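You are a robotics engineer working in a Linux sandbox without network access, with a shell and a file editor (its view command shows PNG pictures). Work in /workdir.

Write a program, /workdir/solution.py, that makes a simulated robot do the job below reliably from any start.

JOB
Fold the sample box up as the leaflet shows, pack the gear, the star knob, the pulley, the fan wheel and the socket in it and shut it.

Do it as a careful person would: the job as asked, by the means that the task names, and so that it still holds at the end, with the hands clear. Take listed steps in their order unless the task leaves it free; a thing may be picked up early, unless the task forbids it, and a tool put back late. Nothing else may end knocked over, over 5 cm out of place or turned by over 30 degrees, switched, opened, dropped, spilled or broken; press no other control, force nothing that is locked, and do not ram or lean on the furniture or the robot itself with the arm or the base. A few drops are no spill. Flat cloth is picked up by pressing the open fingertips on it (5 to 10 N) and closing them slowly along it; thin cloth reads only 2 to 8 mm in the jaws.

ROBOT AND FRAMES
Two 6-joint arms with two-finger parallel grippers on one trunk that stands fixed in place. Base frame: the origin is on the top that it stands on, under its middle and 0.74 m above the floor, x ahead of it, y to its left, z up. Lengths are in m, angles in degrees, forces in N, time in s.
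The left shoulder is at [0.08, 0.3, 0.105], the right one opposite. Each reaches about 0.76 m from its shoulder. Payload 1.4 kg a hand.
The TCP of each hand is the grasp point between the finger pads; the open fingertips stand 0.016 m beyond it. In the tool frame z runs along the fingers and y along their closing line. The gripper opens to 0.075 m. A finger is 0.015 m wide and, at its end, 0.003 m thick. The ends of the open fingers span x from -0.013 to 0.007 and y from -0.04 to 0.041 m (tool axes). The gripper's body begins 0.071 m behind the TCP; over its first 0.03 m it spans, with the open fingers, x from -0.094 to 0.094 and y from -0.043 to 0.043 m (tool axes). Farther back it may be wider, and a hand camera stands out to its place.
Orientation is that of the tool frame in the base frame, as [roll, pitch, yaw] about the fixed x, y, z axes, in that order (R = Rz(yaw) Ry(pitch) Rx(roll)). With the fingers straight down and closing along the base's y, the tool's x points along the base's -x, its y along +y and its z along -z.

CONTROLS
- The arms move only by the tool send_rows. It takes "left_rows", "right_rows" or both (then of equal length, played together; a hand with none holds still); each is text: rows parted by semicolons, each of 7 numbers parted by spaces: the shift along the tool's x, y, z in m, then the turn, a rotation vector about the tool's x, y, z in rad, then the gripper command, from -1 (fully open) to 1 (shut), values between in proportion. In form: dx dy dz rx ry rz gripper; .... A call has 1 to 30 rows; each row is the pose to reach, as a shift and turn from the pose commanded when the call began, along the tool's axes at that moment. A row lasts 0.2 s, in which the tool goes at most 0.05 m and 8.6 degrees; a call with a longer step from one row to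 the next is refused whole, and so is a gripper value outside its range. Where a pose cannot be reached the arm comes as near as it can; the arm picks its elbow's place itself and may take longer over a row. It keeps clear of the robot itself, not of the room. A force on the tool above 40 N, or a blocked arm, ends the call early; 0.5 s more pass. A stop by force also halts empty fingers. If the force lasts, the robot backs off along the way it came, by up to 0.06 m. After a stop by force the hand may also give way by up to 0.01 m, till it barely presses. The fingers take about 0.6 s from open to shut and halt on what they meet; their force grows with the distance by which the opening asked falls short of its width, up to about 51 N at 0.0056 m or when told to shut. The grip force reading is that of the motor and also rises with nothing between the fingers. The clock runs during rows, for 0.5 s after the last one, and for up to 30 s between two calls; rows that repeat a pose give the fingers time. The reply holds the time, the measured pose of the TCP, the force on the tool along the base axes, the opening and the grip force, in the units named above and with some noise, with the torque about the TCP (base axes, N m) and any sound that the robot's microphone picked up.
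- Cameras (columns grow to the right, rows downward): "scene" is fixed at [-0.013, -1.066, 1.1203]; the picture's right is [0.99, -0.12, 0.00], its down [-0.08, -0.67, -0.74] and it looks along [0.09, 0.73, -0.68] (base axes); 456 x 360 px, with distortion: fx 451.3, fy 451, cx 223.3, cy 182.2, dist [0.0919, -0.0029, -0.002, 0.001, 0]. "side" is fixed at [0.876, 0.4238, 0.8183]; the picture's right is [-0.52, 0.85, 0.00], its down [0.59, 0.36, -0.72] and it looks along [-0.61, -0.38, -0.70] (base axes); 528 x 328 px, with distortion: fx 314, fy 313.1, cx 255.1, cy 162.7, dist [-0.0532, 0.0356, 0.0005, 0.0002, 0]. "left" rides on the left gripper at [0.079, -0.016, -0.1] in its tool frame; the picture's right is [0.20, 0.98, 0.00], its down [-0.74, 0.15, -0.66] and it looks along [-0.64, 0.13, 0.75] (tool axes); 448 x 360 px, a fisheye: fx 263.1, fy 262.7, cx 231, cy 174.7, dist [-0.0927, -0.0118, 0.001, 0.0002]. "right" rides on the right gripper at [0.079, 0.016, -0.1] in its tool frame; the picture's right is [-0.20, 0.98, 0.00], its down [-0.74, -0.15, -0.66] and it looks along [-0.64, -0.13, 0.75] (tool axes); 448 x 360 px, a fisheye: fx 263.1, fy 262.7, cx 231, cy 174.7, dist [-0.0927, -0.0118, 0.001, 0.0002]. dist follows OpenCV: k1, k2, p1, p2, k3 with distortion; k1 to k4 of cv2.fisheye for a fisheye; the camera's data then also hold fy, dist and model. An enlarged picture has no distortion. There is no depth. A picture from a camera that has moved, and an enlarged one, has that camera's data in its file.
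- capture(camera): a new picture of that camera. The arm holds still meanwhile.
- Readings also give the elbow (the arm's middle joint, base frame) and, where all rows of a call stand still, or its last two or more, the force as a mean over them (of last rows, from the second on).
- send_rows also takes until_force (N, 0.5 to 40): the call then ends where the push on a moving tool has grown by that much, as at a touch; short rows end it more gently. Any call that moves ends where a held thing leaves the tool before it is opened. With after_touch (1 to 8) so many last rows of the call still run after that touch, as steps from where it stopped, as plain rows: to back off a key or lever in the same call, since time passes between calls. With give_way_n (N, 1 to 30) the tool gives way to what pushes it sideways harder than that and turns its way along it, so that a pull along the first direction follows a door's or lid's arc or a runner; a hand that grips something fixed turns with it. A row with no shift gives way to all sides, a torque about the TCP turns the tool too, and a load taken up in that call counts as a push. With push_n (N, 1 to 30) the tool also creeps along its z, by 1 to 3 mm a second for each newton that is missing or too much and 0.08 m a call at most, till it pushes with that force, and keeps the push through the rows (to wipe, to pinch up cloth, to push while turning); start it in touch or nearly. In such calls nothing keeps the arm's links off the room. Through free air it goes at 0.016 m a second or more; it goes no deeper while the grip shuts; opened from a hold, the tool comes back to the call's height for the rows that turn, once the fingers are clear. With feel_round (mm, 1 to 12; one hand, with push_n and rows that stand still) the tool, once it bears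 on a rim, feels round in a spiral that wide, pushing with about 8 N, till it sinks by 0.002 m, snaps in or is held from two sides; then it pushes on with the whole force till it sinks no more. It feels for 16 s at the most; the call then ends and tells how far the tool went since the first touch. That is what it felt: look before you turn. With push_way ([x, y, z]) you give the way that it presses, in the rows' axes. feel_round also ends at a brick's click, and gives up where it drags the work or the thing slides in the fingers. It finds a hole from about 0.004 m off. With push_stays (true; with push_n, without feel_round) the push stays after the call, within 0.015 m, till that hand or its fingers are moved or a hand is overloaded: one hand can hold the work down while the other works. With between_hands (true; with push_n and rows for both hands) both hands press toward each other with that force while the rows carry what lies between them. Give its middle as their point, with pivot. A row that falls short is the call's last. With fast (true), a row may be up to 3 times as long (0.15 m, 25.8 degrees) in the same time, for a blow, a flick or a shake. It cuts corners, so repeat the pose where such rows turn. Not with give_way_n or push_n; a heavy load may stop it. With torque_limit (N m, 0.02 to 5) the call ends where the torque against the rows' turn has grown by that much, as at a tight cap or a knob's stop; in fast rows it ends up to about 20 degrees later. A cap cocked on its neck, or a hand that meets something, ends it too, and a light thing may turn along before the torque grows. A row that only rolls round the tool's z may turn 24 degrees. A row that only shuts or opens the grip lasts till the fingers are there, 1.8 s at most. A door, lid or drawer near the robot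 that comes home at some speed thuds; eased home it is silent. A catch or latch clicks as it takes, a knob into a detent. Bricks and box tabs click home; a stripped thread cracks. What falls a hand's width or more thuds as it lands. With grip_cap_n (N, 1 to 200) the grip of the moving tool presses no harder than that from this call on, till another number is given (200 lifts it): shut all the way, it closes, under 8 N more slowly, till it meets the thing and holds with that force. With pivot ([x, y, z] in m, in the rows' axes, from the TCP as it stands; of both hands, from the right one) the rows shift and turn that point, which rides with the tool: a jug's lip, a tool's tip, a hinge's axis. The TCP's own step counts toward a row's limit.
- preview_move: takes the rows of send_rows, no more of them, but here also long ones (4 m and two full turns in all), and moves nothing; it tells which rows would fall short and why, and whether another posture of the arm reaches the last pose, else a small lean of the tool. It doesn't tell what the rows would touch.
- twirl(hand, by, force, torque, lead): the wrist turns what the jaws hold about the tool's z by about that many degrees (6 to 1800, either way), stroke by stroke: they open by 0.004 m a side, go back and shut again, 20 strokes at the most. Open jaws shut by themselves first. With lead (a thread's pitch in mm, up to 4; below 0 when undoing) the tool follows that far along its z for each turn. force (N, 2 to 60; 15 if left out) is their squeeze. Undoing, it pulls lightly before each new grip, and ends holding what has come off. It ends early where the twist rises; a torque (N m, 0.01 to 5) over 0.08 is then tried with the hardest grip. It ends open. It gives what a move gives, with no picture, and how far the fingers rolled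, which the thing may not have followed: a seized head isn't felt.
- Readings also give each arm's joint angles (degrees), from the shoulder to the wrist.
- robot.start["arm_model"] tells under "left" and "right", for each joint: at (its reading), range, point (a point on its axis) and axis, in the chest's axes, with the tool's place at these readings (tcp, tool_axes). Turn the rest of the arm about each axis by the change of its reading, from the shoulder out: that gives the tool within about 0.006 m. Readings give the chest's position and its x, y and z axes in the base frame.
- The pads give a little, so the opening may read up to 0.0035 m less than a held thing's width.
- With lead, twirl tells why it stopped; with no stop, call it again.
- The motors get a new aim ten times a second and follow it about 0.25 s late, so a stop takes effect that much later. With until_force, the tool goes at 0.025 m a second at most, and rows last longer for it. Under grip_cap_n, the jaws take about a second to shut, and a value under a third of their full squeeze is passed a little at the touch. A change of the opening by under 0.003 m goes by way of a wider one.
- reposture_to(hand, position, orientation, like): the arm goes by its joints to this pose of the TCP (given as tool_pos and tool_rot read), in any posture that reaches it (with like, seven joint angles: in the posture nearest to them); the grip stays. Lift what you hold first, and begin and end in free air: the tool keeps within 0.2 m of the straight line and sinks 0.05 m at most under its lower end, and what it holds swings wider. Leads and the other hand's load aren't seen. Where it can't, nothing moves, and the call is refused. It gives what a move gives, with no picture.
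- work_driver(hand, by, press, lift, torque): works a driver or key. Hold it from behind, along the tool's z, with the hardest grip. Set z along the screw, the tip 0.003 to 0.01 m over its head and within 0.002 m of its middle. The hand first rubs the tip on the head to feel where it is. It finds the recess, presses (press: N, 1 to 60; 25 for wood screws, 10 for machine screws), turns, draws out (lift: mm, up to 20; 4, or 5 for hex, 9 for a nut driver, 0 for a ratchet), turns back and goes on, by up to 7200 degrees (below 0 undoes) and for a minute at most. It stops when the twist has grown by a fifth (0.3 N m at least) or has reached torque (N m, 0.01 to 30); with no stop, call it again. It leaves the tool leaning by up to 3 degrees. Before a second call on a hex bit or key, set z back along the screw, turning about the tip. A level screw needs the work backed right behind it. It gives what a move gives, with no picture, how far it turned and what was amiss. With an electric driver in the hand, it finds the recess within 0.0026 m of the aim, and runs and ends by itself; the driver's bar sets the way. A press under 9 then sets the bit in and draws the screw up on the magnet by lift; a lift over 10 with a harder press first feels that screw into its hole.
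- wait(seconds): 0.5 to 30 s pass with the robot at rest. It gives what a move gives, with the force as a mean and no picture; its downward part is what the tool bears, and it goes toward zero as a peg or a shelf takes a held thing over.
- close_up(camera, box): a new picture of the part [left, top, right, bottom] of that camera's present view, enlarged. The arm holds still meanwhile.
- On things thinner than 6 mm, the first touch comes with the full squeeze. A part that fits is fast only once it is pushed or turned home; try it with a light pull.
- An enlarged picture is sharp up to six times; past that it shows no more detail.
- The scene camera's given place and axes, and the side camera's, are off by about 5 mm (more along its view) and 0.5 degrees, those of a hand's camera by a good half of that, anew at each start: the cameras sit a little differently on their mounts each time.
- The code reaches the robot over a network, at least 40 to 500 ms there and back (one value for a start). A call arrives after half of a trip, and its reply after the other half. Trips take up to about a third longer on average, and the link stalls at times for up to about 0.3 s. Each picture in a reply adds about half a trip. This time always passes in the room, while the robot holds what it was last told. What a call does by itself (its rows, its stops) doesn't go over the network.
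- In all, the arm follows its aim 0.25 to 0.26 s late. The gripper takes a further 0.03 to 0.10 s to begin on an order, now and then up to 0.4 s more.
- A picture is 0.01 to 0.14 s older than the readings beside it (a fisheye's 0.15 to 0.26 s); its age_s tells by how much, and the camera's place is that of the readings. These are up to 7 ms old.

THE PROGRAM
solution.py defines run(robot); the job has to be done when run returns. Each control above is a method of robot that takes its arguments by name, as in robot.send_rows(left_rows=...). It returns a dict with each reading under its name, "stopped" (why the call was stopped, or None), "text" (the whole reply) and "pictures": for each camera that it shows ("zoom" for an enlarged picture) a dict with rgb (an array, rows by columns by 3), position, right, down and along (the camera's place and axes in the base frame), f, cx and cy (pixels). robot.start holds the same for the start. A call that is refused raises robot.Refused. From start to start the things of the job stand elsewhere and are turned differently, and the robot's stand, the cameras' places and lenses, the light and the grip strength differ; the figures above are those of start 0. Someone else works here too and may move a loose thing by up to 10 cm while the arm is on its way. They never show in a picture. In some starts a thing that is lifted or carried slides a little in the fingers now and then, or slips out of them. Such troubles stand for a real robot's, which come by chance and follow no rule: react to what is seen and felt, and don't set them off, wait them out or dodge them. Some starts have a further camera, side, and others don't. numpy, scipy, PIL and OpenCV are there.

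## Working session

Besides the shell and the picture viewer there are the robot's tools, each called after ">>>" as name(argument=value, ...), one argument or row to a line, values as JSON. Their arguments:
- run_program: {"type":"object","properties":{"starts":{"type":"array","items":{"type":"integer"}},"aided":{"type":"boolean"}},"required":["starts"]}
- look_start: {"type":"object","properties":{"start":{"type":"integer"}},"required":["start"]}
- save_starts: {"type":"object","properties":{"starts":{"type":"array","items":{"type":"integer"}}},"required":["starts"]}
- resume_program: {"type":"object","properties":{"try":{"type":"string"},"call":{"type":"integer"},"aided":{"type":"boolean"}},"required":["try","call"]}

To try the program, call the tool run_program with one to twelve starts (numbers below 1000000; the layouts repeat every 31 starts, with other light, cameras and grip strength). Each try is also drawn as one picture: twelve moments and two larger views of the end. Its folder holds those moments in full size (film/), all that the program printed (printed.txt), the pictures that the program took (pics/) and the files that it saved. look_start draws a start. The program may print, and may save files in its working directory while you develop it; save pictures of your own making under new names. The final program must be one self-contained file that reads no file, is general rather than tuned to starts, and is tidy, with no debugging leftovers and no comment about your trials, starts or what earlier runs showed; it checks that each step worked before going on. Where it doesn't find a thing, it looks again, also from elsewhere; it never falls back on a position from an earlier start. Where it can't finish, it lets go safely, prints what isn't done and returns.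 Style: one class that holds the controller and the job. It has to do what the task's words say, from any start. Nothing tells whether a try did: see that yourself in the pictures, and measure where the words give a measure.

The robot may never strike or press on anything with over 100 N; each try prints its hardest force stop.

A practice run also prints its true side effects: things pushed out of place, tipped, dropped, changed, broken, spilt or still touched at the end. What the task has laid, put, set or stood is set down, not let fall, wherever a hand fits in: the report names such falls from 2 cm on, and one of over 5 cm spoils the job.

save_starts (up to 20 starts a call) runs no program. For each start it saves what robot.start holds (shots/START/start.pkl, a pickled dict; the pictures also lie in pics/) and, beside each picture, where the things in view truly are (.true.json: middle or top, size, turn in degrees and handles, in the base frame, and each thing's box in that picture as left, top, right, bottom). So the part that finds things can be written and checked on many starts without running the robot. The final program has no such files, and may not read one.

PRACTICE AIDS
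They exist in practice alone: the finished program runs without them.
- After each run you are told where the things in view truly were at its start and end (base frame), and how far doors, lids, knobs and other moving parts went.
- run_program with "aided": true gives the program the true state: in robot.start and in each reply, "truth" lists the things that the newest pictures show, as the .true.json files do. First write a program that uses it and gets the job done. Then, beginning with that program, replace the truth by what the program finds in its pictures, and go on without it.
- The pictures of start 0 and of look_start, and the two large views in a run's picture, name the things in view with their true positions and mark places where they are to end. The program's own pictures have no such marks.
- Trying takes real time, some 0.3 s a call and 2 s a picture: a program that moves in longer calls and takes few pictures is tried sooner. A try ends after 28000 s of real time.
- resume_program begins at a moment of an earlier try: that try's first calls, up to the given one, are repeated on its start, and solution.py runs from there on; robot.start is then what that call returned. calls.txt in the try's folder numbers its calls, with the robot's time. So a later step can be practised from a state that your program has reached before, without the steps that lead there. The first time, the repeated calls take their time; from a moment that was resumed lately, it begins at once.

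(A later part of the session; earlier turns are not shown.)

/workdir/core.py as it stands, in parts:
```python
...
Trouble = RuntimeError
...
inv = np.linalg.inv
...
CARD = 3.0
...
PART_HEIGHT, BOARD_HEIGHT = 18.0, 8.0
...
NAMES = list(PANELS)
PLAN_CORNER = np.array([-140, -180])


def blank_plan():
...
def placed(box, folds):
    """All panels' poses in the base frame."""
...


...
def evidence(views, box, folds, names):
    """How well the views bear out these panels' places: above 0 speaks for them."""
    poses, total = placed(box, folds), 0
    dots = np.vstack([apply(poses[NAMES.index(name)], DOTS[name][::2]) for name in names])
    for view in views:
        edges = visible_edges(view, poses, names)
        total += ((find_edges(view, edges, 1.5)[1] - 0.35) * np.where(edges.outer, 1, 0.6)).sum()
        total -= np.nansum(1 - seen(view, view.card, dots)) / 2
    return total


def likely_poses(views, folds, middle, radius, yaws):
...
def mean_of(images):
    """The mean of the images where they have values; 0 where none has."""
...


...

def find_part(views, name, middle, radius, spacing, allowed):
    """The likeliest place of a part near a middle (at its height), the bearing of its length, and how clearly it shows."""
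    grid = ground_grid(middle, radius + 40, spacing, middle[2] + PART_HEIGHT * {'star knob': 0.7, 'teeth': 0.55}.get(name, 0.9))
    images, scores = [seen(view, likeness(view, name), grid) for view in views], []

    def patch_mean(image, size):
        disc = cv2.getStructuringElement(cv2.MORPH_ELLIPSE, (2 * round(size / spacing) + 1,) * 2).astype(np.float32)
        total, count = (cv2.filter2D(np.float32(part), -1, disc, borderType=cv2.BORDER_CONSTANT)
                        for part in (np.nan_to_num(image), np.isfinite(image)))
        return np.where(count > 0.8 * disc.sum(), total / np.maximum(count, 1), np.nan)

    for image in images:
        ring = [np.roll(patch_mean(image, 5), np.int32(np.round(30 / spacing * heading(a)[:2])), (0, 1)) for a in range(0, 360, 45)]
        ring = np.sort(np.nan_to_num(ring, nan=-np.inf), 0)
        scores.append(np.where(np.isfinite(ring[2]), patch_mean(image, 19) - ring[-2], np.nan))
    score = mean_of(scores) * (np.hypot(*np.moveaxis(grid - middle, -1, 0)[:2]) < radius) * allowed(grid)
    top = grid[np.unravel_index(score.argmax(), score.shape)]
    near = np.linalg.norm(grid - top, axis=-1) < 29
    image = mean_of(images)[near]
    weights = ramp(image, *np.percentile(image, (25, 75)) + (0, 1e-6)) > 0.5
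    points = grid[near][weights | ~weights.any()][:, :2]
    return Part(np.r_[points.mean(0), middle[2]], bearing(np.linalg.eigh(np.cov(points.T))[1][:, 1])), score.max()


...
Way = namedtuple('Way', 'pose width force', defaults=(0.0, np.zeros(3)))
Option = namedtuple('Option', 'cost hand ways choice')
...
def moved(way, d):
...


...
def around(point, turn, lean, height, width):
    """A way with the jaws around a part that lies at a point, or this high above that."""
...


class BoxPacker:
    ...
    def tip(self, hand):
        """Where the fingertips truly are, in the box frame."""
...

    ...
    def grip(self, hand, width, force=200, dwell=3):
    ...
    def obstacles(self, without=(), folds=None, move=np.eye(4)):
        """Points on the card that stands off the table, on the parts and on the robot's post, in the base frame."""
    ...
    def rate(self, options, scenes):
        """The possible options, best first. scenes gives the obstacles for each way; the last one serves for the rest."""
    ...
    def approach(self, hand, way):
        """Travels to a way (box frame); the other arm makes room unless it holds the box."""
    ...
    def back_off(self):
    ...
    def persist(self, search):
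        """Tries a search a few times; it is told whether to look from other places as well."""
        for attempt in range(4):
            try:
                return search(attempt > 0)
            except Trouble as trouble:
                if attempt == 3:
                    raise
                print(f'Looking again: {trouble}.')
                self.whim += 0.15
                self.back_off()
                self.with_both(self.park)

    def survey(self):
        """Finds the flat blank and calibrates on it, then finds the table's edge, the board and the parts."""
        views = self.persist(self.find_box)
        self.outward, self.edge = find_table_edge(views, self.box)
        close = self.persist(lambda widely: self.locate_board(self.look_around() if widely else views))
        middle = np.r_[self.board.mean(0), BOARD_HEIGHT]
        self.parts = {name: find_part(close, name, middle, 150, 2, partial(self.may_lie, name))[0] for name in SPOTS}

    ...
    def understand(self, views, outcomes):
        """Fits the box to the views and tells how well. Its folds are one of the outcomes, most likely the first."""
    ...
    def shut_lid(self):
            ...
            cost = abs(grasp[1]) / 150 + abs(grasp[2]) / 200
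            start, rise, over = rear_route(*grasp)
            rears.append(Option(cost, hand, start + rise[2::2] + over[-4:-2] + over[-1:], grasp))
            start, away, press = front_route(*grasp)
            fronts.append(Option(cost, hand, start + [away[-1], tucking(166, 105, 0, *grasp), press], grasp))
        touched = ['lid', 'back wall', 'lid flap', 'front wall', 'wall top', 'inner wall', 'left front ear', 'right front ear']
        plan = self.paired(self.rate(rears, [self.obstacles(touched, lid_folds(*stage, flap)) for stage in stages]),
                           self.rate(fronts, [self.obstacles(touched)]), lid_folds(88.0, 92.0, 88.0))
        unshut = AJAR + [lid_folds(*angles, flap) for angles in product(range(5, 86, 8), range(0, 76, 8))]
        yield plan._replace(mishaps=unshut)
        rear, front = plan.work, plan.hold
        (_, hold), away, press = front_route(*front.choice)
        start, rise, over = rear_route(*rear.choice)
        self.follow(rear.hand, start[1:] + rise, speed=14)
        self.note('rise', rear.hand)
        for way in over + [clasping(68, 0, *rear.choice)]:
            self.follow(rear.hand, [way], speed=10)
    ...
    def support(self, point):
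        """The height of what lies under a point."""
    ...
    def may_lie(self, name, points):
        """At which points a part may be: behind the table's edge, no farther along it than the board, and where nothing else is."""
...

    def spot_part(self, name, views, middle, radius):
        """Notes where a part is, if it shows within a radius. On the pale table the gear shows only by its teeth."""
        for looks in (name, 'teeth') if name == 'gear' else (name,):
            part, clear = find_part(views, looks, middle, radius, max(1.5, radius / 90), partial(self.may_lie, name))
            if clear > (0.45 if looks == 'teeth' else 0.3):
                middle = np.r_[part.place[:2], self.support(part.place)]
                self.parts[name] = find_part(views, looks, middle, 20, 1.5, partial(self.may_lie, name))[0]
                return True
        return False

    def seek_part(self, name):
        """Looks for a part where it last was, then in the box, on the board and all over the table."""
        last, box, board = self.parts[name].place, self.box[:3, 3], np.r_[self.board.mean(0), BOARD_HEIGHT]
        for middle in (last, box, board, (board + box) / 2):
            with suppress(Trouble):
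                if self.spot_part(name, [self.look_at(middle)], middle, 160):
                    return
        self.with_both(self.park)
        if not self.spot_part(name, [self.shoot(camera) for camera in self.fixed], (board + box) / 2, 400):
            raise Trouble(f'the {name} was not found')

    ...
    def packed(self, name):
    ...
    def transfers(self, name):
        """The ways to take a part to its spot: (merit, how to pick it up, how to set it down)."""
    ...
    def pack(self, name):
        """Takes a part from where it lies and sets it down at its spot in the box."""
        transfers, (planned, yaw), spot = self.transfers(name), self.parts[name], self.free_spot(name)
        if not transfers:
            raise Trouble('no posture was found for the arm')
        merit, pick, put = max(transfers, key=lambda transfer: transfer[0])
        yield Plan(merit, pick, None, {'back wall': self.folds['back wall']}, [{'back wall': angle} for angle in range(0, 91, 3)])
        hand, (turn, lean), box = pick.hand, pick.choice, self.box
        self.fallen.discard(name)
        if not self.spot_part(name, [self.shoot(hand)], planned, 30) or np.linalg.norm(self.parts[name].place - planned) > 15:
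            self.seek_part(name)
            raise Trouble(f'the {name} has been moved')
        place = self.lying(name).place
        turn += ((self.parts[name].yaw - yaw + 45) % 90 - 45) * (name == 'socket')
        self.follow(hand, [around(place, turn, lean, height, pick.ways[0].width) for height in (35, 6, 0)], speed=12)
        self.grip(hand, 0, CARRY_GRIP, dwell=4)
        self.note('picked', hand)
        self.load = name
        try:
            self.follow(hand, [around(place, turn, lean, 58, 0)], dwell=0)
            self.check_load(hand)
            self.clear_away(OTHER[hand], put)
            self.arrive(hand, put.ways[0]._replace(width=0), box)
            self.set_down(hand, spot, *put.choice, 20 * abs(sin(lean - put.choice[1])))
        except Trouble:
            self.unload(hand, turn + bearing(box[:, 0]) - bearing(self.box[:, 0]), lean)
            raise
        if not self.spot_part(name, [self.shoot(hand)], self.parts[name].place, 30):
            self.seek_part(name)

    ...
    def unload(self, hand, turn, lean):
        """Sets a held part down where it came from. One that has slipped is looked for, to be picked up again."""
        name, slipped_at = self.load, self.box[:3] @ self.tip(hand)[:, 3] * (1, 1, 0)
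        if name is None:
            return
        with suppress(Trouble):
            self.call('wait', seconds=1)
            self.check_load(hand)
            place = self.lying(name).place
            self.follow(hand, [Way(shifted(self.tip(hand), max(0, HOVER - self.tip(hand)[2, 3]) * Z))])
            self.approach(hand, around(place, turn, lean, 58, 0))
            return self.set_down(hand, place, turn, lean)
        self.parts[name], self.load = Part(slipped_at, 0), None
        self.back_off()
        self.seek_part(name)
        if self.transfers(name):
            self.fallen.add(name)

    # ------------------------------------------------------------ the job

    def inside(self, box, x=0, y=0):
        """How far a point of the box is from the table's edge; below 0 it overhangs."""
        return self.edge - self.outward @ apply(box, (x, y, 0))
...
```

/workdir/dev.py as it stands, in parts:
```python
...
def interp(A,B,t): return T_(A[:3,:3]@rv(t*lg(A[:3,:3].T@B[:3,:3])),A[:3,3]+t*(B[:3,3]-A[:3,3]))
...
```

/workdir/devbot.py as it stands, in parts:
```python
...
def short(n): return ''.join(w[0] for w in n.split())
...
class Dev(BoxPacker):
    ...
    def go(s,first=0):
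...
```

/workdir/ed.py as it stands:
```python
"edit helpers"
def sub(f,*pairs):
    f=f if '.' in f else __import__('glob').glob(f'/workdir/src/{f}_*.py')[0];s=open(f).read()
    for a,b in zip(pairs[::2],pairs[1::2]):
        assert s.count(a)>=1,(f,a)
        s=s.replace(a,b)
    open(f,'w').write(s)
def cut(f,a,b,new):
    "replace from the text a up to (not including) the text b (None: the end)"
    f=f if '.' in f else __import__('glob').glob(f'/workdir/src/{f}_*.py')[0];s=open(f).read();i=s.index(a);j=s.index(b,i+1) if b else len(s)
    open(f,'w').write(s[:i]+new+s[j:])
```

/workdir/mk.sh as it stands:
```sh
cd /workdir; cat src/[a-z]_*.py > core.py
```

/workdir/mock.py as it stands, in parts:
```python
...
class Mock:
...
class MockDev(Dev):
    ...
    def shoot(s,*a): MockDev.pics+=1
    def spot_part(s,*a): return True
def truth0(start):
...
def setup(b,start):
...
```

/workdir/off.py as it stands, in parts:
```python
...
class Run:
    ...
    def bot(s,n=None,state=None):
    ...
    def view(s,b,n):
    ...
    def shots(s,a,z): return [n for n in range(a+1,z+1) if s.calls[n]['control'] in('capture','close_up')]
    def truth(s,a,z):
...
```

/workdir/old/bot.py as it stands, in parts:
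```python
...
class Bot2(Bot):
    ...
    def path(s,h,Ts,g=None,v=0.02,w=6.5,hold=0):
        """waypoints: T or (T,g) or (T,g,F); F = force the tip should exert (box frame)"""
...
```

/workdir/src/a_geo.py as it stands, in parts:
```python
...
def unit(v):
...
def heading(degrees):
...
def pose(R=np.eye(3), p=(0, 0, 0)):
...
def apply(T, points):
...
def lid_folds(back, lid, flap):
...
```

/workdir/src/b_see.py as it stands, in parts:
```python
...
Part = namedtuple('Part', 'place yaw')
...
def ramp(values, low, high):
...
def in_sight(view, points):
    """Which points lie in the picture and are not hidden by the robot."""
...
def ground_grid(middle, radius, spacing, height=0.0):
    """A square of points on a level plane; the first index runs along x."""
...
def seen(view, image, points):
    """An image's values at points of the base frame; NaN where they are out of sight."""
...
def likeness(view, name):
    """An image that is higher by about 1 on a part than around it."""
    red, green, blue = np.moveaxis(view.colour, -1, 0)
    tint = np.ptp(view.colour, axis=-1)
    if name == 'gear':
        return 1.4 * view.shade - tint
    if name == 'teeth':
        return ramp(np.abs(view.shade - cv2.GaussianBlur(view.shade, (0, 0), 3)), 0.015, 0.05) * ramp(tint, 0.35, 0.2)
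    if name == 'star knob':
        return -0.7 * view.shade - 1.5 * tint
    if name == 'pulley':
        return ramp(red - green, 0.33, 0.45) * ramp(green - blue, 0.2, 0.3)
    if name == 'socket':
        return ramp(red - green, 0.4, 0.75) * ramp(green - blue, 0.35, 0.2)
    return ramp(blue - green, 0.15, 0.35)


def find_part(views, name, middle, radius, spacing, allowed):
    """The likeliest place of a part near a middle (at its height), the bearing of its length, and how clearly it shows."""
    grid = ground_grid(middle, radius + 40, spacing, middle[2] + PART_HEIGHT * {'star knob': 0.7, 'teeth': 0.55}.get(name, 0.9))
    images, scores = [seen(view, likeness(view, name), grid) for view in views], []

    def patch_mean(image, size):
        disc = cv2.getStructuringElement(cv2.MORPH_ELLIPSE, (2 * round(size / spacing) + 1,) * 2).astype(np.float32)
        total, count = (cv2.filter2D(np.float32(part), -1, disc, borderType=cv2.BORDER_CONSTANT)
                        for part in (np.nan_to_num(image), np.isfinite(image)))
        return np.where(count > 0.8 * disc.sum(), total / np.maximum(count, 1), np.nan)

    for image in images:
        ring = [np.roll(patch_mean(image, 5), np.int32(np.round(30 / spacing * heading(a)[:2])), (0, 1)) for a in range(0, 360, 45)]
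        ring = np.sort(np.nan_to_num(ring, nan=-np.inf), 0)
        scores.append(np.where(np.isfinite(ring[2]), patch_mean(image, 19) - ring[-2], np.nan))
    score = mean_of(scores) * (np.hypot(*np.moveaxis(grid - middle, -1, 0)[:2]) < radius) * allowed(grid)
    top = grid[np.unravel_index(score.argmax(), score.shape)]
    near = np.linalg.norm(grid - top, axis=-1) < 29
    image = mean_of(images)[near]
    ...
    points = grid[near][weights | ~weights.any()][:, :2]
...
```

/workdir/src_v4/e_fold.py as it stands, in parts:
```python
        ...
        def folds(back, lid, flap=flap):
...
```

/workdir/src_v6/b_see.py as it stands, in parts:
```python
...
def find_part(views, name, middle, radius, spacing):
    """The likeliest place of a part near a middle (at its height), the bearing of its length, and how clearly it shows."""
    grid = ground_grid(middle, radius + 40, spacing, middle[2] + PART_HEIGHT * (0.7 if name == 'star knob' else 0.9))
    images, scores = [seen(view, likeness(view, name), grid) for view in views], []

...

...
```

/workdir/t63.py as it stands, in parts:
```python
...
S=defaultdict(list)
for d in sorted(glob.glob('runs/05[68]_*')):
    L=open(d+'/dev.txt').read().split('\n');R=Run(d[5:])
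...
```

```bash
cd /workdir; cat > /tmp/e4.py <<'E'
import sys;sys.path.insert(0,'/workdir')
from ed import *
cut('b',"    if name == 'teeth':","    if name == 'star knob':",'')
sub('b',"PART_HEIGHT * {'star knob': 0.7, 'teeth': 0.55}.get(name, 0.9))","PART_HEIGHT * (0.7 if name == 'star knob' else 0.9))")
open('/workdir/src/b_see.py','a').write('''

def find_bore(view, middle, radius, allowed):
    """Like find_part for the gear, which is as pale as the table: it is known by the dark hole in its hub."""
    grid = ground_grid(middle, radius + 15, 1, middle[2] + PART_HEIGHT)
    shade, tint = (seen(view, image, grid) for image in (view.shade, np.ptp(view.colour, axis=-1)))

    def ring(image, size):
        return [np.roll(image, np.int32(np.round(size * heading(a)[:2])), (0, 1)) for a in range(0, 360, 30)]

    pale = ramp(np.max(ring(tint, 5) + ring(tint, 11), 0), 0.42, 0.3) * ramp(np.median(ring(shade, 12), 0) - np.percentile(view.shade, 90), -0.8, -0.5)
    depth = np.minimum(np.min(ring(shade, 4.5), 0), np.median(ring(shade, 12), 0)) - shade
    score = np.nan_to_num(2 * depth * pale) * (np.hypot(*np.moveaxis(grid - middle, -1, 0)[:2]) < radius) * allowed(grid)
    return Part(np.r_[grid[np.unravel_index(score.argmax(), score.shape)][:2], middle[2]], 0.0), score.max()
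''')
E
python3 /tmp/e4.py && sh mk.sh; cat > t66.py <<'E'
from off import *
import re
F=[];P=[]
for d in sorted(glob.glob('runs/05[568]_*')):
    L=open(d+'/dev.txt').read().split('\n');R=Run(d[5:])
    ns=[int(l.split()[0]) for l in L if re.match(r'\d+ spot',l)][:6:1]
    m=[int(l.split()[2]) for l in L if re.match(r'== MARK \d+ survey',l)]
    for n in ns+[k-2 for k in m]:
        if R.calls[n]['control']!='capture': continue
        b=R.bot(max(n,m[0]));v=R.view(b,n);T=R.truth(n-1,n)
        o,a=v.pose[:3,3],v.pose[:3,2];mid=o-a*o[2]/a[2]
        p=np.array(T['gear']['centre'])*1e3 if 'gear' in T else b.parts['gear'].place
        part,c=find_bore(v,mid,160,lambda g:b.may_lie('gear',g)&(np.linalg.norm((g-p)[...,:2],axis=-1)>35))
        F.append((round(float(c),2),d[5:],n,part.place[:2].round().tolist(),apply(inv(b.box),part.place)[:2].round().tolist()))
        if 'gear' in T and in_sight(v,p+20*np.array([X,-X,Y,-Y])).all() and (b.packed('gear') and np.linalg.norm((p-o)[:2])<110 or not b.packed('gear')):
            part,c=find_bore(v,p*(1,1,0),25,lambda g:True);P.append((round(float(c),2),d[5:],n,round(np.linalg.norm(o-p)),(part.place-p)[:2].round().tolist()))
print(len(F),np.percentile([x[0] for x in F],[50,90,97]).round(2).tolist(),*sorted(F)[-6:],sep='\n   ')
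print(len(P),np.percentile([x[0] for x in P],[10,25,50,90]).round(2).tolist(),*sorted(P)[:14],sep='\n   ')
E
python3 t66.py 2>&1 | grep -v Warn | tail -50
```

```text
202
   [0.06, 0.27, 0.34]
   (0.37, '055_start14', 494, [487.0, 287.0], [177.0, 311.0])
   (0.39, '058_start30', 525, [376.0, 192.0], [-67.0, -218.0])
   (0.4, '055_start14', 511, [373.0, 290.0], [62.0, 315.0])
   (0.43, '058_start23', 579, [182.0, 517.0], [-100.0, 538.0])
   (0.85, '055_start3', 482, [690.0, 226.0], [381.0, 246.0])
   (1.2, '055_start100', 507, [372.0, 241.0], [217.0, 162.0])
84
   [0.73, 1.05, 1.5, 2.29]
   (0.1, '055_start3', 44, 386, [15.0, 2.0])
   (0.25, '058_start27', 45, 384, [-22.0, 8.0])
   (0.33, '056_start16', 44, 385, [19.0, 0.0])
   (0.37, '058_start20', 44, 336, [17.0, 7.0])
   (0.41, '055_start120', 44, 380, [14.0, -1.0])
   (0.54, '058_start22', 44, 372, [16.0, 8.0])
   (0.58, '055_start108', 44, 352, [16.0, -3.0])
   (0.71, '058_start21', 44, 344, [11.0, -3.0])
   (0.72, '056_start19', 44, 335, [7.0, 7.0])
   (0.76, '056_start30', 44, 343, [13.0, 14.0])
   (0.81, '056_start17', 44, 352, [16.0, -3.0])
   (0.84, '058_start13', 45, 298, [12.0, 3.0])
   (0.85, '055_start11', 44, 304, [13.0, -2.0])
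   (0.87, '056_start108', 44, 352, [16.0, -2.0])
```

```bash
cd /workdir; cat > /tmp/e5.py <<'E'
import sys;sys.path.insert(0,'/workdir')
from ed import *
cut('b',"def find_bore(view",None,'''def find_gear(views, middle, radius, allowed):
    """Like find_part for the gear, which is as pale as the table: it is known by the dark hole in its hub."""
    def ring(image, size):
        return [np.roll(image, np.int32(np.round(size * heading(a)[:2])), (0, 1)) for a in range(0, 360, 30)]

    grid, scores = ground_grid(middle, radius + 15, 1, middle[2] + PART_HEIGHT), []
    for view in views:
        shade, tint = (seen(view, image, grid) for image in (view.shade, np.ptp(view.colour, axis=-1)))
        face = np.median(ring(shade, 12), 0)
        pale = ramp(np.max(ring(tint, 5) + ring(tint, 11), 0), 0.42, 0.3) * ramp(face - np.percentile(view.shade, 90), -0.8, -0.5)
        scores.append(2 * pale * (np.min(ring(shade, 4.5) + [face], 0) - shade))
    score = mean_of(scores) * (np.hypot(*np.moveaxis(grid - middle, -1, 0)[:2]) < radius) * allowed(grid)
    return Part(np.r_[grid[np.unravel_index(score.argmax(), score.shape)][:2], middle[2]], 0.0), score.max()
''')
sub('b',"def find_part(views, name, middle, radius, spacing, allowed):","def find_part(name, views, middle, radius, allowed):",
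"    grid = ground_grid(middle, radius + 40, spacing,","    spacing = max(1.5, radius / 90)\n    grid = ground_grid(middle, radius + 40, spacing,")
sub('d',"find_part(close, name, middle, 150, 2, partial","find_part(name, close, middle, 150, partial")
cut('f',"    def spot_part","    def seek_part",'''    def spot_part(self, name, views, middle, radius):
        """Notes where a part is, if it shows within a radius: the wider that is, the more clearly it has to show."""
        find, allowed = find_gear if name == 'gear' else partial(find_part, name), partial(self.may_lie, name)
        part, clear = find(views, middle, radius, allowed)
        found = clear > np.interp(radius, [30, 100], [0.3, 0.47])
        if found:
            self.parts[name] = find(views, np.r_[part.place[:2], self.support(part.place)], 20, allowed)[0]
        return found

''')
sub('f','''        self.back_off()
        self.seek_part(name)
        if self.transfers(name):
            self.fallen.add(name)
''','''        self.fallen.add(name)
        self.back_off()
        self.seek_part(name)
        if not self.transfers(name):
            self.fallen.remove(name)
''','''        self.fallen.discard(name)
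''','','''            raise Trouble(f'the {name} has been moved')
''','''            raise Trouble(f'the {name} has been moved')
        self.fallen.discard(name)
''')
E
python3 /tmp/e5.py && sh mk.sh; cat > t66.py <<'E'
from off import *
import re
from collections import defaultdict
S=defaultdict(list)
for d in sorted(glob.glob('runs/05[568]_*')):
    L=open(d+'/dev.txt').read().split('\n');R=Run(d[5:])
    for l in L:
        m=re.match(r'(\d+) spot (.*?) (True) .*z \[(\S+),',l)
        if not m or d.endswith('058_start23'): continue
        n=int(m[1]);name=m[2];t=R.truth(n-1,n).get(name)
        if not t: continue
        b=R.bot(n-1);v=R.view(b,n);p=np.r_[np.array(t['centre'][:2])*1e3,float(m[4])*1e3]
        ok=BoxPacker.spot_part(b,name,[v],b.parts[name].place,30);S[name].append(np.linalg.norm((b.parts[name].place-p)[:2]) if ok else 99)
        if S[name][-1]>7: print(d,l,ok,b.parts[name].place-p)
for k,v in S.items(): print(k,len(v),np.percentile(v,[50,90,100]))
E
python3 t66.py 2>&1 | grep -v Warn | tail -50 & python3 mock.py 0 7 29 > /tmp/m1.txt; wait; grep -E "START|DONE|TROUBLE|CRASH|Trying|end t|Error" /tmp/m1.txt
```

```text
runs/055_start11 597 spot fan wheel True fw [0.6 1.3] in box [176 420] z [0.008, 0.026] tilt 0 False [-3.8 127 0.0]
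runs/056_start108 502 spot star knob True sk [-8.0 -1.6] in box [46 34] z [0.003, 0.021] tilt 0 True [-8.0 -1.6 0.0]
runs/056_start6 570 spot socket True s [7.6 0.2] yaw 5 in box [5.6 -0.3] z [0.003, 0.021] tilt 0 True [7.6 0.2 0.0]
runs/058_start22 482 spot gear True g [3.8 3.3] in box [233 404] z [0.008, 0.026] tilt 0 True [6.6 5.9 0.0]
runs/058_start30 580 spot fan wheel True fw [1.1 7.7] in box [62 -257] z [0.008, 0.026] tilt 0 True [1.1 7.7 0.0]
gear 54 [2.2 4.0 8.9]
star knob 54 [1.8 3.3 8.2]
pulley 54 [2.0 4.7 6.7]
fan wheel 55 [2.0 3.7 99]
socket 55 [2.6 5.1 7.6]
START 0 [187 -5.8] 45
DONE
end t 783 calls 288 pics 235 cpu 31
DONE after shut the lid
START 7 [188 28] 40
DONE
end t 802 calls 295 pics 241 cpu 30
DONE after shut the lid
START 29 [189 -5.3] 51
DONE
end t 803 calls 295 pics 241 cpu 30
DONE after shut the lid
```

```bash
cd /workdir; (python3 mock.py 23 30 1 2 3 4 5 6 8 9 10 11 12 13 14 > /tmp/m1.txt 2>&1 &) ; cat t44.py; grep -n -A45 "MARK.*pack the socket" runs/058_start21/dev.txt | cut -c1-150 | grep -E "look|MARK"; cat > t67.py <<'E'
from off import *
for d in sorted(glob.glob('runs/058_*')):
    R=Run(d[5:]);out=[]
    for l in R.looks:
        b=R.bot(state=l['state'])
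        if getattr(b,'last','') not in ('pack the gear','pack the pulley','pack the fan wheel','pack the socket') or 'back wall' not in l['folds']: continue
        ns=R.shots(l['n'],l['last']);vs=[R.view(b,n) for n in ns if R.calls[n]['control']=='close_up' or R.calls[n]['camera'] in HANDS][-3:]
        a=l['a'][0] if l['a'] else []
        if a: outs=list(a)+[lid_folds(*x,b.folds['lid flap']) for x in product(range(5,86,8),range(0,76,8))]
        elif b.last!='pack the socket': outs=[{'back wall':b.folds['back wall']}]+[{'back wall':x} for x in range(0,91,3)]
        else: continue
        if b.holder and not a: continue
        sh=BoxPacker.understand(b,vs,outs)
        out.append('%d:%s %.2f'%(l['n'],' '.join('%s%+d'%(short(k),b.folds[k]-l['folds'][k]) for k in ('back wall','lid','lid flap') if k in l['folds'] and abs(b.folds[k]-l['folds'][k])>2),sh))
    print(d[5:],' | '.join(out))
E
python3 t67.py 2>&1 | tail -20
```

```text
"replay the looks of runs"
from off import *
import re
class Replay(Dev):
    def call(s,control,**a):
        while s.queue:
            n=s.queue.pop(0);l=s.R.calls[n]
            if l['camera']==a.get('camera'): s.reading=l['r'];return dict(pictures={a['camera'] if control=='capture' else 'zoom':s.R.picture(n)}|{'zoom':s.R.picture(n)})
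        raise Stop
def replay(R,rec,drop=()):
    b=R.bot(state=rec['state']);ns=R.shots(rec['n'],rec['last']);first=[]
    for n in ns:
        if R.calls[n]['camera'] in [R.calls[m]['camera'] for m in first]: break
        first.append(n)
    views=[R.view(b,n) for n in first if R.calls[n]['camera'] not in drop]
    share=BoxPacker.understand(b,views,rec['a'][0] if rec['a'] else ());return b,share,views
if __name__=='__main__':
  drop=os.environ.get('DROP','').split()
  for name in sys.argv[1:]:
    R=Run(name);E=[]
    for rec in R.looks:
        if 'last' not in rec: continue
        b,share,_=replay(R,rec,drop);tb=rec['box'];e=np.linalg.norm((inv(tb)@b.box)[:2,3]) if tb is not None else 0
        fe=max([abs(b.folds[k]-v) for k,v in rec['folds'].items() if k in b.folds]+[0]);E.append((e,fe,share))
        if e>4 or fe>9 or share<.55: print('  ',rec['n'],errs(b.box,b.folds,tb,rec['folds'],6),'share %.2f'%share)
    print(name,len(E),np.round(np.mean(E,0),2))
202:== MARK 578 pack the socket t=872 cpu=55
205-589 look lf=54 | err box [0.0 1.2] -0.3  share 0.48 cpu 0.7
206-600 look  | err box [0.1 1.9] -0.3  share 0.46 cpu 0.6
210-613 look  | err box [0.1 0.9] -0.1 bw+70 l+91 share 0.72 cpu 0.8
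212-622 look rlw=90 | err box [0.1 1.1] -0.1 bw+70 l+91 share 0.51 cpu 1.3
213-== MARK 622 shut the lid t=920 cpu=60
058_start0 
058_start13 
058_start20 474: 0.85 | 487: 0.84 | 508: 0.85 | 521: 0.86 | 525: 0.88 | 538: 0.80 | 561: 0.90 | 580:lf+19 0.89 | 588:l-4 lf+16 0.81
058_start21 505: 0.81 | 518: 0.76 | 539: 0.79 | 552: 0.79 | 556: 0.79 | 569:bw+8 0.35 | 610:bw+70 l+91 0.72 | 618:bw+76 l+85 0.64
058_start22 496:lf-2 0.86 | 509: 0.85 | 531:lf-2 0.87 | 544: 0.86 | 548:lf-2 0.78 | 562: 0.83 | 585:l+2 0.88 | 604:l+2 lf+19 0.92 | 612:bw+2 l-7 lf+25 0.72
058_start23 
058_start24 504: 0.77 | 517: 0.79 | 557: 0.80 | 561: 0.80 | 610: 0.87 | 629:l-2 lf+11 0.83 | 637:l-4 lf+24 0.74
058_start25 501: 0.82 | 514: 0.81 | 535: 0.84 | 548: 0.84 | 552: 0.83 | 565:bw+7 0.37 | 588:lf+2 0.90 | 607:lf+6 0.93 | 626:l-2 lf+20 0.92 | 634:bw-2 l-2 lf+13 0.70
058_start27 546: 0.92 | 559: 0.90 | 581: 0.92 | 594: 0.87 | 598: 0.74 | 612: 0.84 | 648:lf-2 0.88 | 667: 0.88 | 675:l-4 lf+16 0.78
058_start29 554: 0.83 | 568: 0.86 | 590: 0.82 | 603: 0.73 | 607: 0.79 | 620: 0.81 | 656:lf-2 0.87 | 675:lf+19 0.84 | 683:l-4 lf+16 0.69
058_start30 554: 0.82 | 590: 0.81 | 630:l+4 lf-15 0.83 | 649:lf+20 0.90 | 657:l-5 lf+25 0.78
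058_start7 
```

```bash
cd /workdir; sed -n 192,214p runs/058_start21/dev.txt | cut -c1-170; python3 pic.py 058_start21 3 0.9 611 612 613 619 620 621; cat > t68.py <<'E'
from off import *
for d in sorted(glob.glob('runs/05[68]_*')):
    R=Run(d[5:]);out=[]
    for l in R.looks[-3:]:
        b=R.bot(state=l['state']);a=l['a'][0] if l['a'] else []
        if getattr(b,'last','')!='pack the socket' or not a or 'last' not in l: continue
        vs=[R.view(b,n) for n in R.shots(l['n'],l['last'])][:4]
        b=R.bot(l['last']);P=placed(b.box,b.folds)[NAMES.index('lid')];dots=apply(P,[(x,y,1.5) for x in range(-70,71,7) for y in range(135,255,7)])
        out.append('%d l%d: '%(l['n'],l['folds'].get('lid',-1))+' '.join('%.2f'%np.nanmean(np.r_[0,np.where(np.isfinite(c),c<.3,np.nan)]) for v in vs for c in [seen(v,v.card,dots)]))
    if out: print(d[5:],' | '.join(out))
E
python3 t68.py
```

```text
552 spot fan wheel True fw [-1.5 -1.4] in box [49 -29] z [0.003, 0.021] tilt 0
555 look  | err box [0.6 1.3] 0.1  share 0.79 cpu 0.1
== MARK 555 pack the fan wheel t=850 cpu=54
  plan  m1.23: l (np.float64(-145.37289297778545), 12) 
558 look  | err box [0.8 1.4] 0.1  share 0.79 cpu 0.1
559 spot socket True s [-0.5 -1.1] yaw 0 in box [90 319] z [0.008, 0.026] tilt 0
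562 picked l at [89 320 11.3] lag [0.2 -1.7 0.5] F [-0.0 -0.3 0.2] w 27.8 moved [-6.2 -38] -1 bw=25 l=-2 lf=57
566 put l at [-1.6 1.8 8.4] lag [1.6 0.2 -1.2] F [0.4 -0.3 3.0] w 27.8 moved [-6.2 -38] -2 bw=30
569 spot socket True s [2.7 0.2] yaw -3 in box [0.7 3.5] z [0.003, 0.021] tilt 0
578 look moved [-6.2 -38] -2  | err box [0.1 1.4] -0.1 bw+7 share 0.48 cpu 0.9
== MARK 578 pack the socket t=872 cpu=55
578 station [304 -62] -1 does 1 merit 1.00 
  plan bw l lf m1.00: l (-1, 0, 0) | r (-1, 0, 0) [0.0 -72]
589 look lf=54 | err box [0.0 1.2] -0.3  share 0.48 cpu 0.7
600 look  | err box [0.1 1.9] -0.3  share 0.46 cpu 0.6
  holder r z 46.3 lean 45 F [1.3 -4.1 15.0]
602 rise l at [-0.2 95 165] lag [0.2 1.5 -1.7] F [-1.6 1.3 0.3] w 0.0 moved [-0.8 -3.9] 0 lf=68
609 relax l at [-0.1 65 41] lag [0.1 -3.6 6.1] F [-1.9 0.1 1.1] w 46.0 moved [-0.9 -3.1] 1 bw=16
613 look  | err box [0.1 0.9] -0.1 bw+70 l+91 share 0.72 cpu 0.8
616 press r at [0.4 -56 45] lag [-0.4 3.6 2.5] F [0.0 -0.2 1.2] w 0.1 
622 look rlw=90 | err box [0.1 1.1] -0.1 bw+70 l+91 share 0.51 cpu 1.3
== MARK 622 shut the lid t=920 cpu=60
DONE
056_start10 595 l64: 0.00 0.00 0.00 | 614 l83: 0.00 0.00 0.00 | 622 l93: 0.00 0.00 0.00 0.00
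056_start108 577 l67: 0.00 0.00 0.00 | 596 l83: 0.00 0.00 0.00 | 604 l93: 0.00 0.33 0.00 0.00
056_start118 569 l61: 0.00 0.00 0.00 | 588 l83: 0.00 0.00 0.00 | 596 l93: 0.00 0.00 0.00 0.00
056_start16 666 l68: 0.00 0.00 0.00 | 685 l84: 0.00 0.00 0.00 | 693 l93: 0.00 0.00 0.00 0.00
056_start17 582 l61: 0.00 0.00 0.00 | 601 l83: 0.00 0.00 0.00 | 609 l93: 0.00 0.00 0.00 0.00
056_start19 634 l63: 0.00 0.00 0.00 | 653 l86: 0.00 0.00 0.00 | 661 l93: 0.00 0.00 0.00 0.00
056_start6 593 l62: 0.00 0.00 0.00 | 612 l82: 0.00 0.00 0.00 | 620 l93: 0.00 0.00 0.00 0.00
056_start8 570 l64: 0.00 0.00 0.00 | 589 l83: 0.00 0.00 0.00 | 597 l93: 0.00 0.00 0.00 0.00
058_start20 561 l64: 0.00 0.00 0.00 | 580 l83: 0.00 0.00 0.00 | 588 l93: 0.00 0.00 0.00 0.00
058_start21 610 l-2: 0.10 0.10 0.19 | 618 l-2: 0.16 0.17 0.24 0.20
058_start22 585 l60: 0.00 0.00 0.00 | 604 l83: 0.00 0.00 0.00 | 612 l94: 0.00 0.00 0.00 0.00
058_start24 610 l61: 0.00 0.00 0.00 | 629 l84: 0.00 0.00 0.00 | 637 l93: 0.00 0.00 0.00 0.00
058_start25 607 l80: 0.00 0.00 0.00 | 626 l84: 0.00 0.00 0.00 | 634 l93: 0.00 0.00 0.00 0.00
058_start27 648 l65: 0.00 0.00 0.00 | 667 l83: 0.00 0.00 0.00 | 675 l93: 0.00 0.00 0.00 0.00
058_start29 656 l64: 0.00 0.00 0.00 | 675 l84: 0.00 0.00 0.00 | 683 l92: 0.00 0.00 0.00 0.00
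058_start30 630 l60: 0.50 0.00 0.00 | 649 l84: 0.00 0.00 0.00 | 657 l93: 0.00 0.00 0.00 0.00
```

View /tmp/a.png

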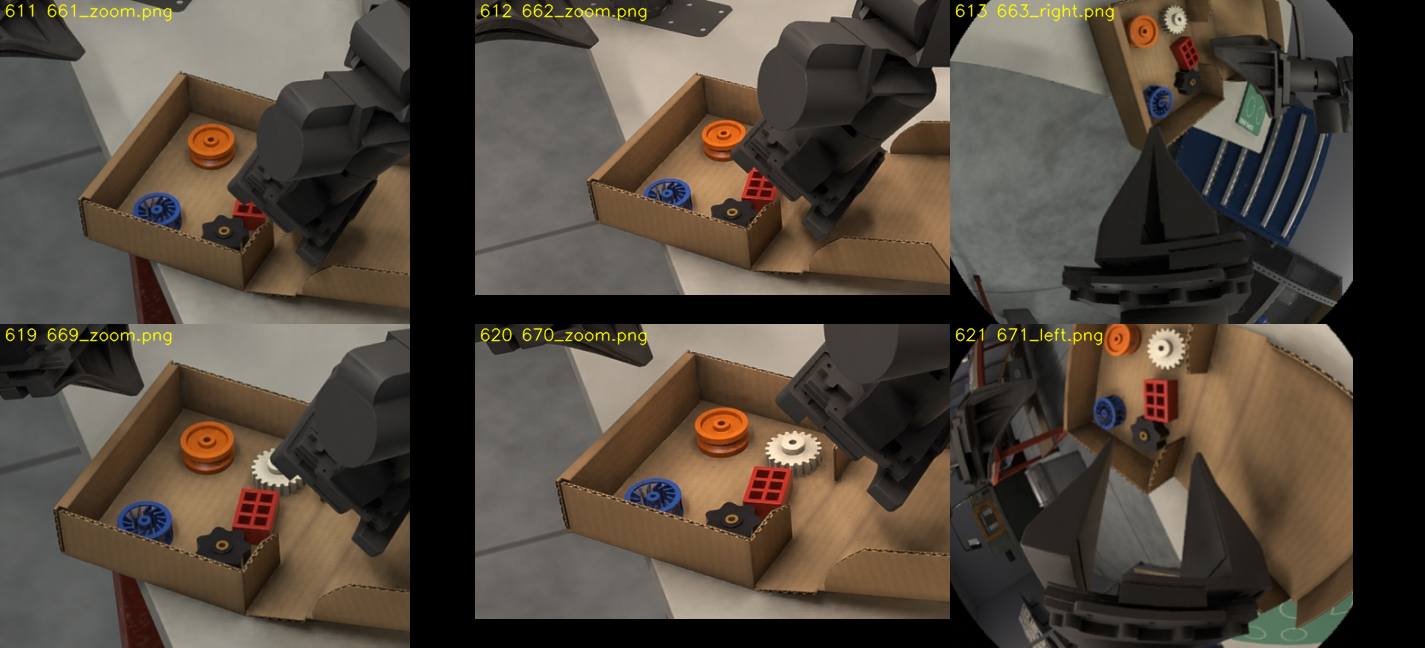

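```bash
cd /workdir; cat > /tmp/e6.py <<'E'
import sys;sys.path.insert(0,'/workdir')
from ed import *
sub('b','''        total -= np.nansum(1 - seen(view, view.card, dots)) / 2
''','''        total -= np.nansum(1 - seen(view, view.card, dots)) / 2
        if 'lid' in names:
            total -= 1.5 * (seen(view, view.card, apply(poses[NAMES.index('lid')], LID_FACE)) < 0.3).sum()
''',"PLAN_CORNER = np.array([-140, -180])\n","PLAN_CORNER = np.array([-140, -180])\nLID_FACE = np.array(list(product(range(-63, 64, 7), range(138, 245, 7), [CARD / 2])))\n",
'''above 0 speaks for them."""''','''above 0 speaks for them. No part may show through the lid."""''')
sub('e',"product(range(5, 86, 8), range(0, 76, 8))]","[*product(range(0, 91, 3), [0]), *product(range(45, 86, 8), range(8, 76, 8))]]")
E
python3 /tmp/e6.py; cat src/[a-z]_*.py > core.py; sed -i 's/product(range(5,86,8),range(0,76,8))/[*product(range(0, 91, 3), [0]), *product(range(45, 86, 8), range(8, 76, 8))]/; s/058_\*/05[68]_*/' t67.py; python3 t67.py 2>&1 | cut -c1-220 | tail -24;  grep -E "START|DONE after|TROUBLE|CRASH|Trying|Error" /tmp/m1.txt | cut -c1-150
```

```text
056_start0 
056_start10 521: 0.90 | 555: 0.87 | 572: 0.86 | 595:l+2 lf-2 0.88 | 614:lf+19 0.90 | 622:l-4 lf+17 0.77
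056_start108 502: 0.83 | 537: 0.75 | 541:lf-5 0.85 | 577: 0.79 | 596:bw+2 l-3 lf+11 0.74 | 604:l-3 lf+16 0.80
056_start118 482: 0.76 | 495: 0.75 | 516: 0.78 | 529: 0.79 | 533: 0.78 | 546:bw-2 0.73 | 569: 0.87 | 588: 0.87 | 596:l-5 lf+16 0.79
056_start13 
056_start16 577: 0.83 | 590: 0.85 | 612: 0.83 | 625: 0.87 | 629:bw-2 0.84 | 666: 0.83 | 685:lf+18 0.87 | 693:l-3 lf+24 0.80
056_start17 507: 0.84 | 541: 0.87 | 545: 0.84 | 559: 0.81 | 582: 0.86 | 601:bw+2 l-2 lf+12 0.86 | 609:l-4 lf+15 0.74
056_start19 560: 0.84 | 594: 0.88 | 611: 0.80 | 634:bw+2 l-2 lf+2 0.91 | 653:bw+2 l-3 lf+4 0.82 | 661:bw-4 lf+2 0.67
056_start23 
056_start30 
056_start6 499: 0.86 | 512: 0.83 | 533: 0.84 | 546: 0.84 | 570: 0.79 | 593: 0.88 | 612: 0.89 | 620:l-4 lf+16 0.82
056_start8 496: 0.81 | 517: 0.83 | 530: 0.84 | 570:lf+2 0.92 | 589:lf+18 0.86 | 597:l-4 lf+16 0.85
058_start0 
058_start13 
058_start20 474: 0.85 | 487: 0.84 | 508: 0.85 | 521: 0.86 | 525: 0.88 | 538: 0.80 | 561: 0.90 | 580:lf+19 0.89 | 588:l-4 lf+16 0.81
058_start21 505: 0.81 | 518: 0.76 | 539: 0.79 | 552: 0.79 | 556: 0.79 | 569:bw+8 0.35 | 610:bw-2 l+2 0.74 | 618:bw-8 l+2 0.64
058_start22 496:lf-2 0.86 | 509: 0.85 | 531:lf-2 0.87 | 544: 0.86 | 548:lf-2 0.78 | 562: 0.83 | 585:l+2 0.88 | 604:l+2 lf+19 0.92 | 612:bw+2 l-7 lf+25 0.72
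058_start23 
058_start24 504: 0.77 | 517: 0.79 | 557: 0.80 | 561: 0.80 | 610: 0.87 | 629:l-2 lf+11 0.83 | 637:l-4 lf+24 0.74
058_start25 501: 0.82 | 514: 0.81 | 535: 0.84 | 548: 0.84 | 552: 0.83 | 565:bw+7 0.37 | 588:lf+2 0.90 | 607:lf+6 0.93 | 626:l-2 lf+20 0.92 | 634:bw-2 l-2 lf+13 0.70
058_start27 546: 0.92 | 559: 0.90 | 581: 0.92 | 594: 0.87 | 598: 0.74 | 612: 0.84 | 648:lf-2 0.88 | 667: 0.88 | 675:l-4 lf+16 0.78
058_start29 554: 0.83 | 568: 0.86 | 590: 0.82 | 603: 0.73 | 607: 0.79 | 620: 0.81 | 656:lf-2 0.87 | 675:lf+19 0.84 | 683:l-4 lf+16 0.69
058_start30 554: 0.82 | 590: 0.81 | 630:l+4 lf-15 0.83 | 649:lf+20 0.90 | 657:l-5 lf+25 0.78
058_start7 
START 23 [194 99] 73
DONE after shut the lid
START 30 [267 -172] 92
DONE after shut the lid
START 1 [224 11.0] 70
```

```bash
cd /workdir; cat >> devbot.py <<'E'
class Dropper(Dev):
    "tests the recovery: lets one part fall, or gives up one carry"
    def choose(s,table):
        s.inject=None;here=s.robot.start['pictures']['scene']['position']
        for n,x in table.items():
            if np.allclose(pickle.load(open(f'/workdir/shots/{n}/start.pkl','rb'))['pictures']['scene']['position'],here,atol=2e-4): s.inject=x
    def arrive(s,hand,way,planned):
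        if not(s.load and s.inject and s.inject[0]==s.load): return Dev.arrive(s,hand,way,planned)
        mode,s.inject=s.inject[1],None;print('INJECT',s.load,mode)
        if mode=='table':
            b=apply(inv(s.box),np.r_[s.board.mean(0),0]);s.approach(hand,Way(pose(way.pose[:3,:3],b*.5+45*Z),0))
        else: s.approach(hand,moved(way,np.array([10,-8,-15.])*(mode=='box')))
        if mode!='back':
            load,s.load=s.load,None;s.grip(hand,60);s.grip(hand,0);s.load=load
        raise Trouble('injected')
E
cat > solution.py <<'E'
import sys;sys.path.insert(0,'/workdir')
from devbot import *
def run(robot):
    b=Dropper(robot);b.cheat=False;b.tmax=1500;b.choose({26:('gear','table'),2:('pulley','box'),5:('star knob','back'),12:('socket','table'),18:('gear','box')});b.go()
E
cat > build.py <<'E'
import re,sys
s=open('/workdir/core.py').read()
s=''.join(l for l in s.splitlines(True) if not re.match(r'\s*self\.(note|mark)\(',l))
open('/workdir/final.py','w').write(s);compile(s,'final','exec');print(len(s.splitlines()),'lines')
E
python3 build.py; cat > /tmp/m2.py <<'E'
import sys;sys.path.insert(0,'/workdir')
from mock import *
class M(MockDev,Dropper):
    def spot_part(s,name,views,middle,radius): return True
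for st,inj in ((26,('gear','table')),(2,('pulley','box')),(5,('star knob','back'))):
    m=Mock(st);b=M(m);setup(b,st);b.choose({st:inj});print('START',st,b.inject);b.go()
E
python3 /tmp/m2.py 2>&1 | grep -E -A3 "START|DONE after|TROUBLE|CRASH|Trying|Error|INJECT" | cut -c1-150; grep -E "START|DONE after|TROUBLE|CRASH|Trying|Error|end t" /tmp/m1.txt | cut -c1-150
```

```text
1969 lines
START 26 ('gear', 'table')
  plan rs m1.00: l (-1, 0, 28) 
  plan rs rfe rbe m0.77: l (-1, 12, 18, -22) | r (180, 15, 95) [-40 0.0]
  holder r z -16.0 lean 9 F [-0.9 -0.4 -0.5]
--
INJECT gear table
Trying again to pack the gear: no free way for the left arm.
    station [310 -25] 0 does 5 merit 1.00
  plan bw m1.19: l (np.float64(183.0), 12) 
== MARK 251 pack the gear t=673 cpu=35
--
DONE after shut the lid
START 2 ('pulley', 'box')
  plan rs m1.00: l (-1, 0, 28) 
  plan rs rfe rbe m1.00: l (-1, 12, 0, 22) | r (135, 30, 0) [-40 0.0]
  holder r z -13.8 lean 25 F [0.4 1.1 -1.0]
--
INJECT pulley box
Trying again to pack the pulley: injected.
    station [310 -25] 40 does 3 merit 0.85
  plan bw m0.44: l (np.float64(80.0), 24) 
== MARK 266 pack the pulley t=708 cpu=29
--
DONE after shut the lid
START 5 ('star knob', 'back')
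  plan rs m1.00: l (-1, 0, 28) 
  plan rs rfe rbe m0.82: l (-1, 12, 18, 0) | r (180, 15, 95) [-40 0.0]
  holder r z -15.8 lean 9 F [-1.0 0.1 -0.6]
--
INJECT star knob back
Trying again to pack the star knob: injected.
    station [310 -25] 0 does 4 merit 1.00
  plan bw m1.27: l (np.float64(524.0), 12) 
== MARK 258 pack the star knob t=690 cpu=29
--
DONE after shut the lid
START 23 [194 99] 73
end t 815 calls 295 pics 241 cpu 72
DONE after shut the lid
START 30 [267 -172] 92
end t 842 calls 308 pics 253 cpu 66
DONE after shut the lid
START 1 [224 11.0] 70
end t 790 calls 286 pics 235 cpu 32
DONE after shut the lid
START 2 [229 63] 39
end t 787 calls 292 pics 241 cpu 32
DONE after shut the lid
START 3 [214 42] 62
end t 787 calls 288 pics 235 cpu 31
DONE after shut the lid
START 4 [271 73] 38
end t 782 calls 286 pics 235 cpu 31
DONE after shut the lid
START 5 [263 68] 36
end t 781 calls 286 pics 235 cpu 31
DONE after shut the lid
START 6 [257 60] 75
```

```bash
cd /workdir; python3 - <<'E'
from ed import *
sub('/workdir/devbot.py',"s.approach(hand,Way(pose(way.pose[:3,:3],b*.5+45*Z),0))","b=unit(b*(1,1,0))*max(165,np.linalg.norm(b)*.5);s.approach(hand,s.rate([Option(0,hand,[around(b*k,t,12,40,0)],0) for k in (1,1.15,1.3) for t in range(0,360,20)],[s.obstacles()])[0].option.ways[0])")
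E
python3 /tmp/m2.py 2>&1 | grep -E -A1 "DONE after|TROUBLE|CRASH|Error|INJECT" | cut -c1-150; grep -E "START|DONE after|TROUBLE|CRASH|Trying|Error" /tmp/m1.txt | cut -c1-150 | paste - - ; cat solution.py; pgrep -f mock.py
```

```text
INJECT gear table
Traceback (most recent call last):
--
IndexError: list index out of range
CRASH IndexError('list index out of range')
end t 645 calls 226 pics 169 cpu 26
CRASH IndexError('list index out of range') after fold the lid flap
START 2 ('pulley', 'box')
--
INJECT pulley box
Trying again to pack the pulley: injected.
--
DONE after shut the lid
START 5 ('star knob', 'back')
--
INJECT star knob back
Trying again to pack the star knob: injected.
--
DONE after shut the lid
START 23 [194 99] 73	DONE after shut the lid
START 30 [267 -172] 92	DONE after shut the lid
START 1 [224 11.0] 70	DONE after shut the lid
START 2 [229 63] 39	DONE after shut the lid
START 3 [214 42] 62	DONE after shut the lid
START 4 [271 73] 38	DONE after shut the lid
START 5 [263 68] 36	DONE after shut the lid
START 6 [257 60] 75	DONE after shut the lid
START 8 [253 89] 38	DONE after shut the lid
START 9 [220 27] 44	DONE after shut the lid
START 10 [250 68] 23	DONE after shut the lid
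START 11 [218 56] 37	DONE after shut the lid
START 12 [217 13.1] 49	DONE after shut the lid
START 13 [231 62] 43	DONE after shut the lid
START 14 [248 82] 43	DONE after shut the lid
import sys;sys.path.insert(0,'/workdir')
from devbot import *
def run(robot):
    b=Dropper(robot);b.cheat=False;b.tmax=1500;b.choose({26:('gear','table'),2:('pulley','box'),5:('star knob','back'),12:('socket','table'),18:('gear','box')});b.go()
```

```bash
cd /workdir; python3 - <<'E'
from ed import *
cut('/workdir/devbot.py',"            b=apply(inv(s.box),np.r_[s.board.mean(0),0])","        else: s.approach(hand,moved",
"""            P=[p for p in (np.r_[s.board.mean(0),0]+r*heading(a) for r in (140,170) for a in range(0,360,15)) if cv2.pointPolygonTest(s.board,tuple(map(float,p[:2])),True)<-40 and s.may_lie(s.load,p+60*np.array([X,Y,-X,-Y])).all()]
            s.approach(hand,s.rate([Option(np.linalg.norm(p-s.box[:3,3])/1000,hand,[around(apply(inv(s.box),p),t,12,h,w) for h,w in((40,0),(0,66))],0) for p in P for t in range(0,360,30)],[s.obstacles()])[0].option.ways[0]);print('drop at',(s.box@s.tip(hand))[:3,3])
""")
E
sed -i "s/((26,('gear','table')),(2,('pulley','box')),(5,('star knob','back')))/((26,('gear','table')),(12,('socket','table')))/" /tmp/m2.py; python3 /tmp/m2.py 2>&1 | grep -E -A2 "DONE after|TROUBLE|CRASH|Error|INJECT" | cut -c1-150; cp -r src src_v7
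```

```text
INJECT gear table
drop at [503 203 44]
Trying again to pack the gear: injected.
--
DONE after shut the lid
START 12 ('socket', 'table')
  plan rs m1.00: l (-1, 0, 28) 
--
INJECT socket table
drop at [488 206 44]
Trying again to pack the socket: injected.
--
DONE after shut the lid
```

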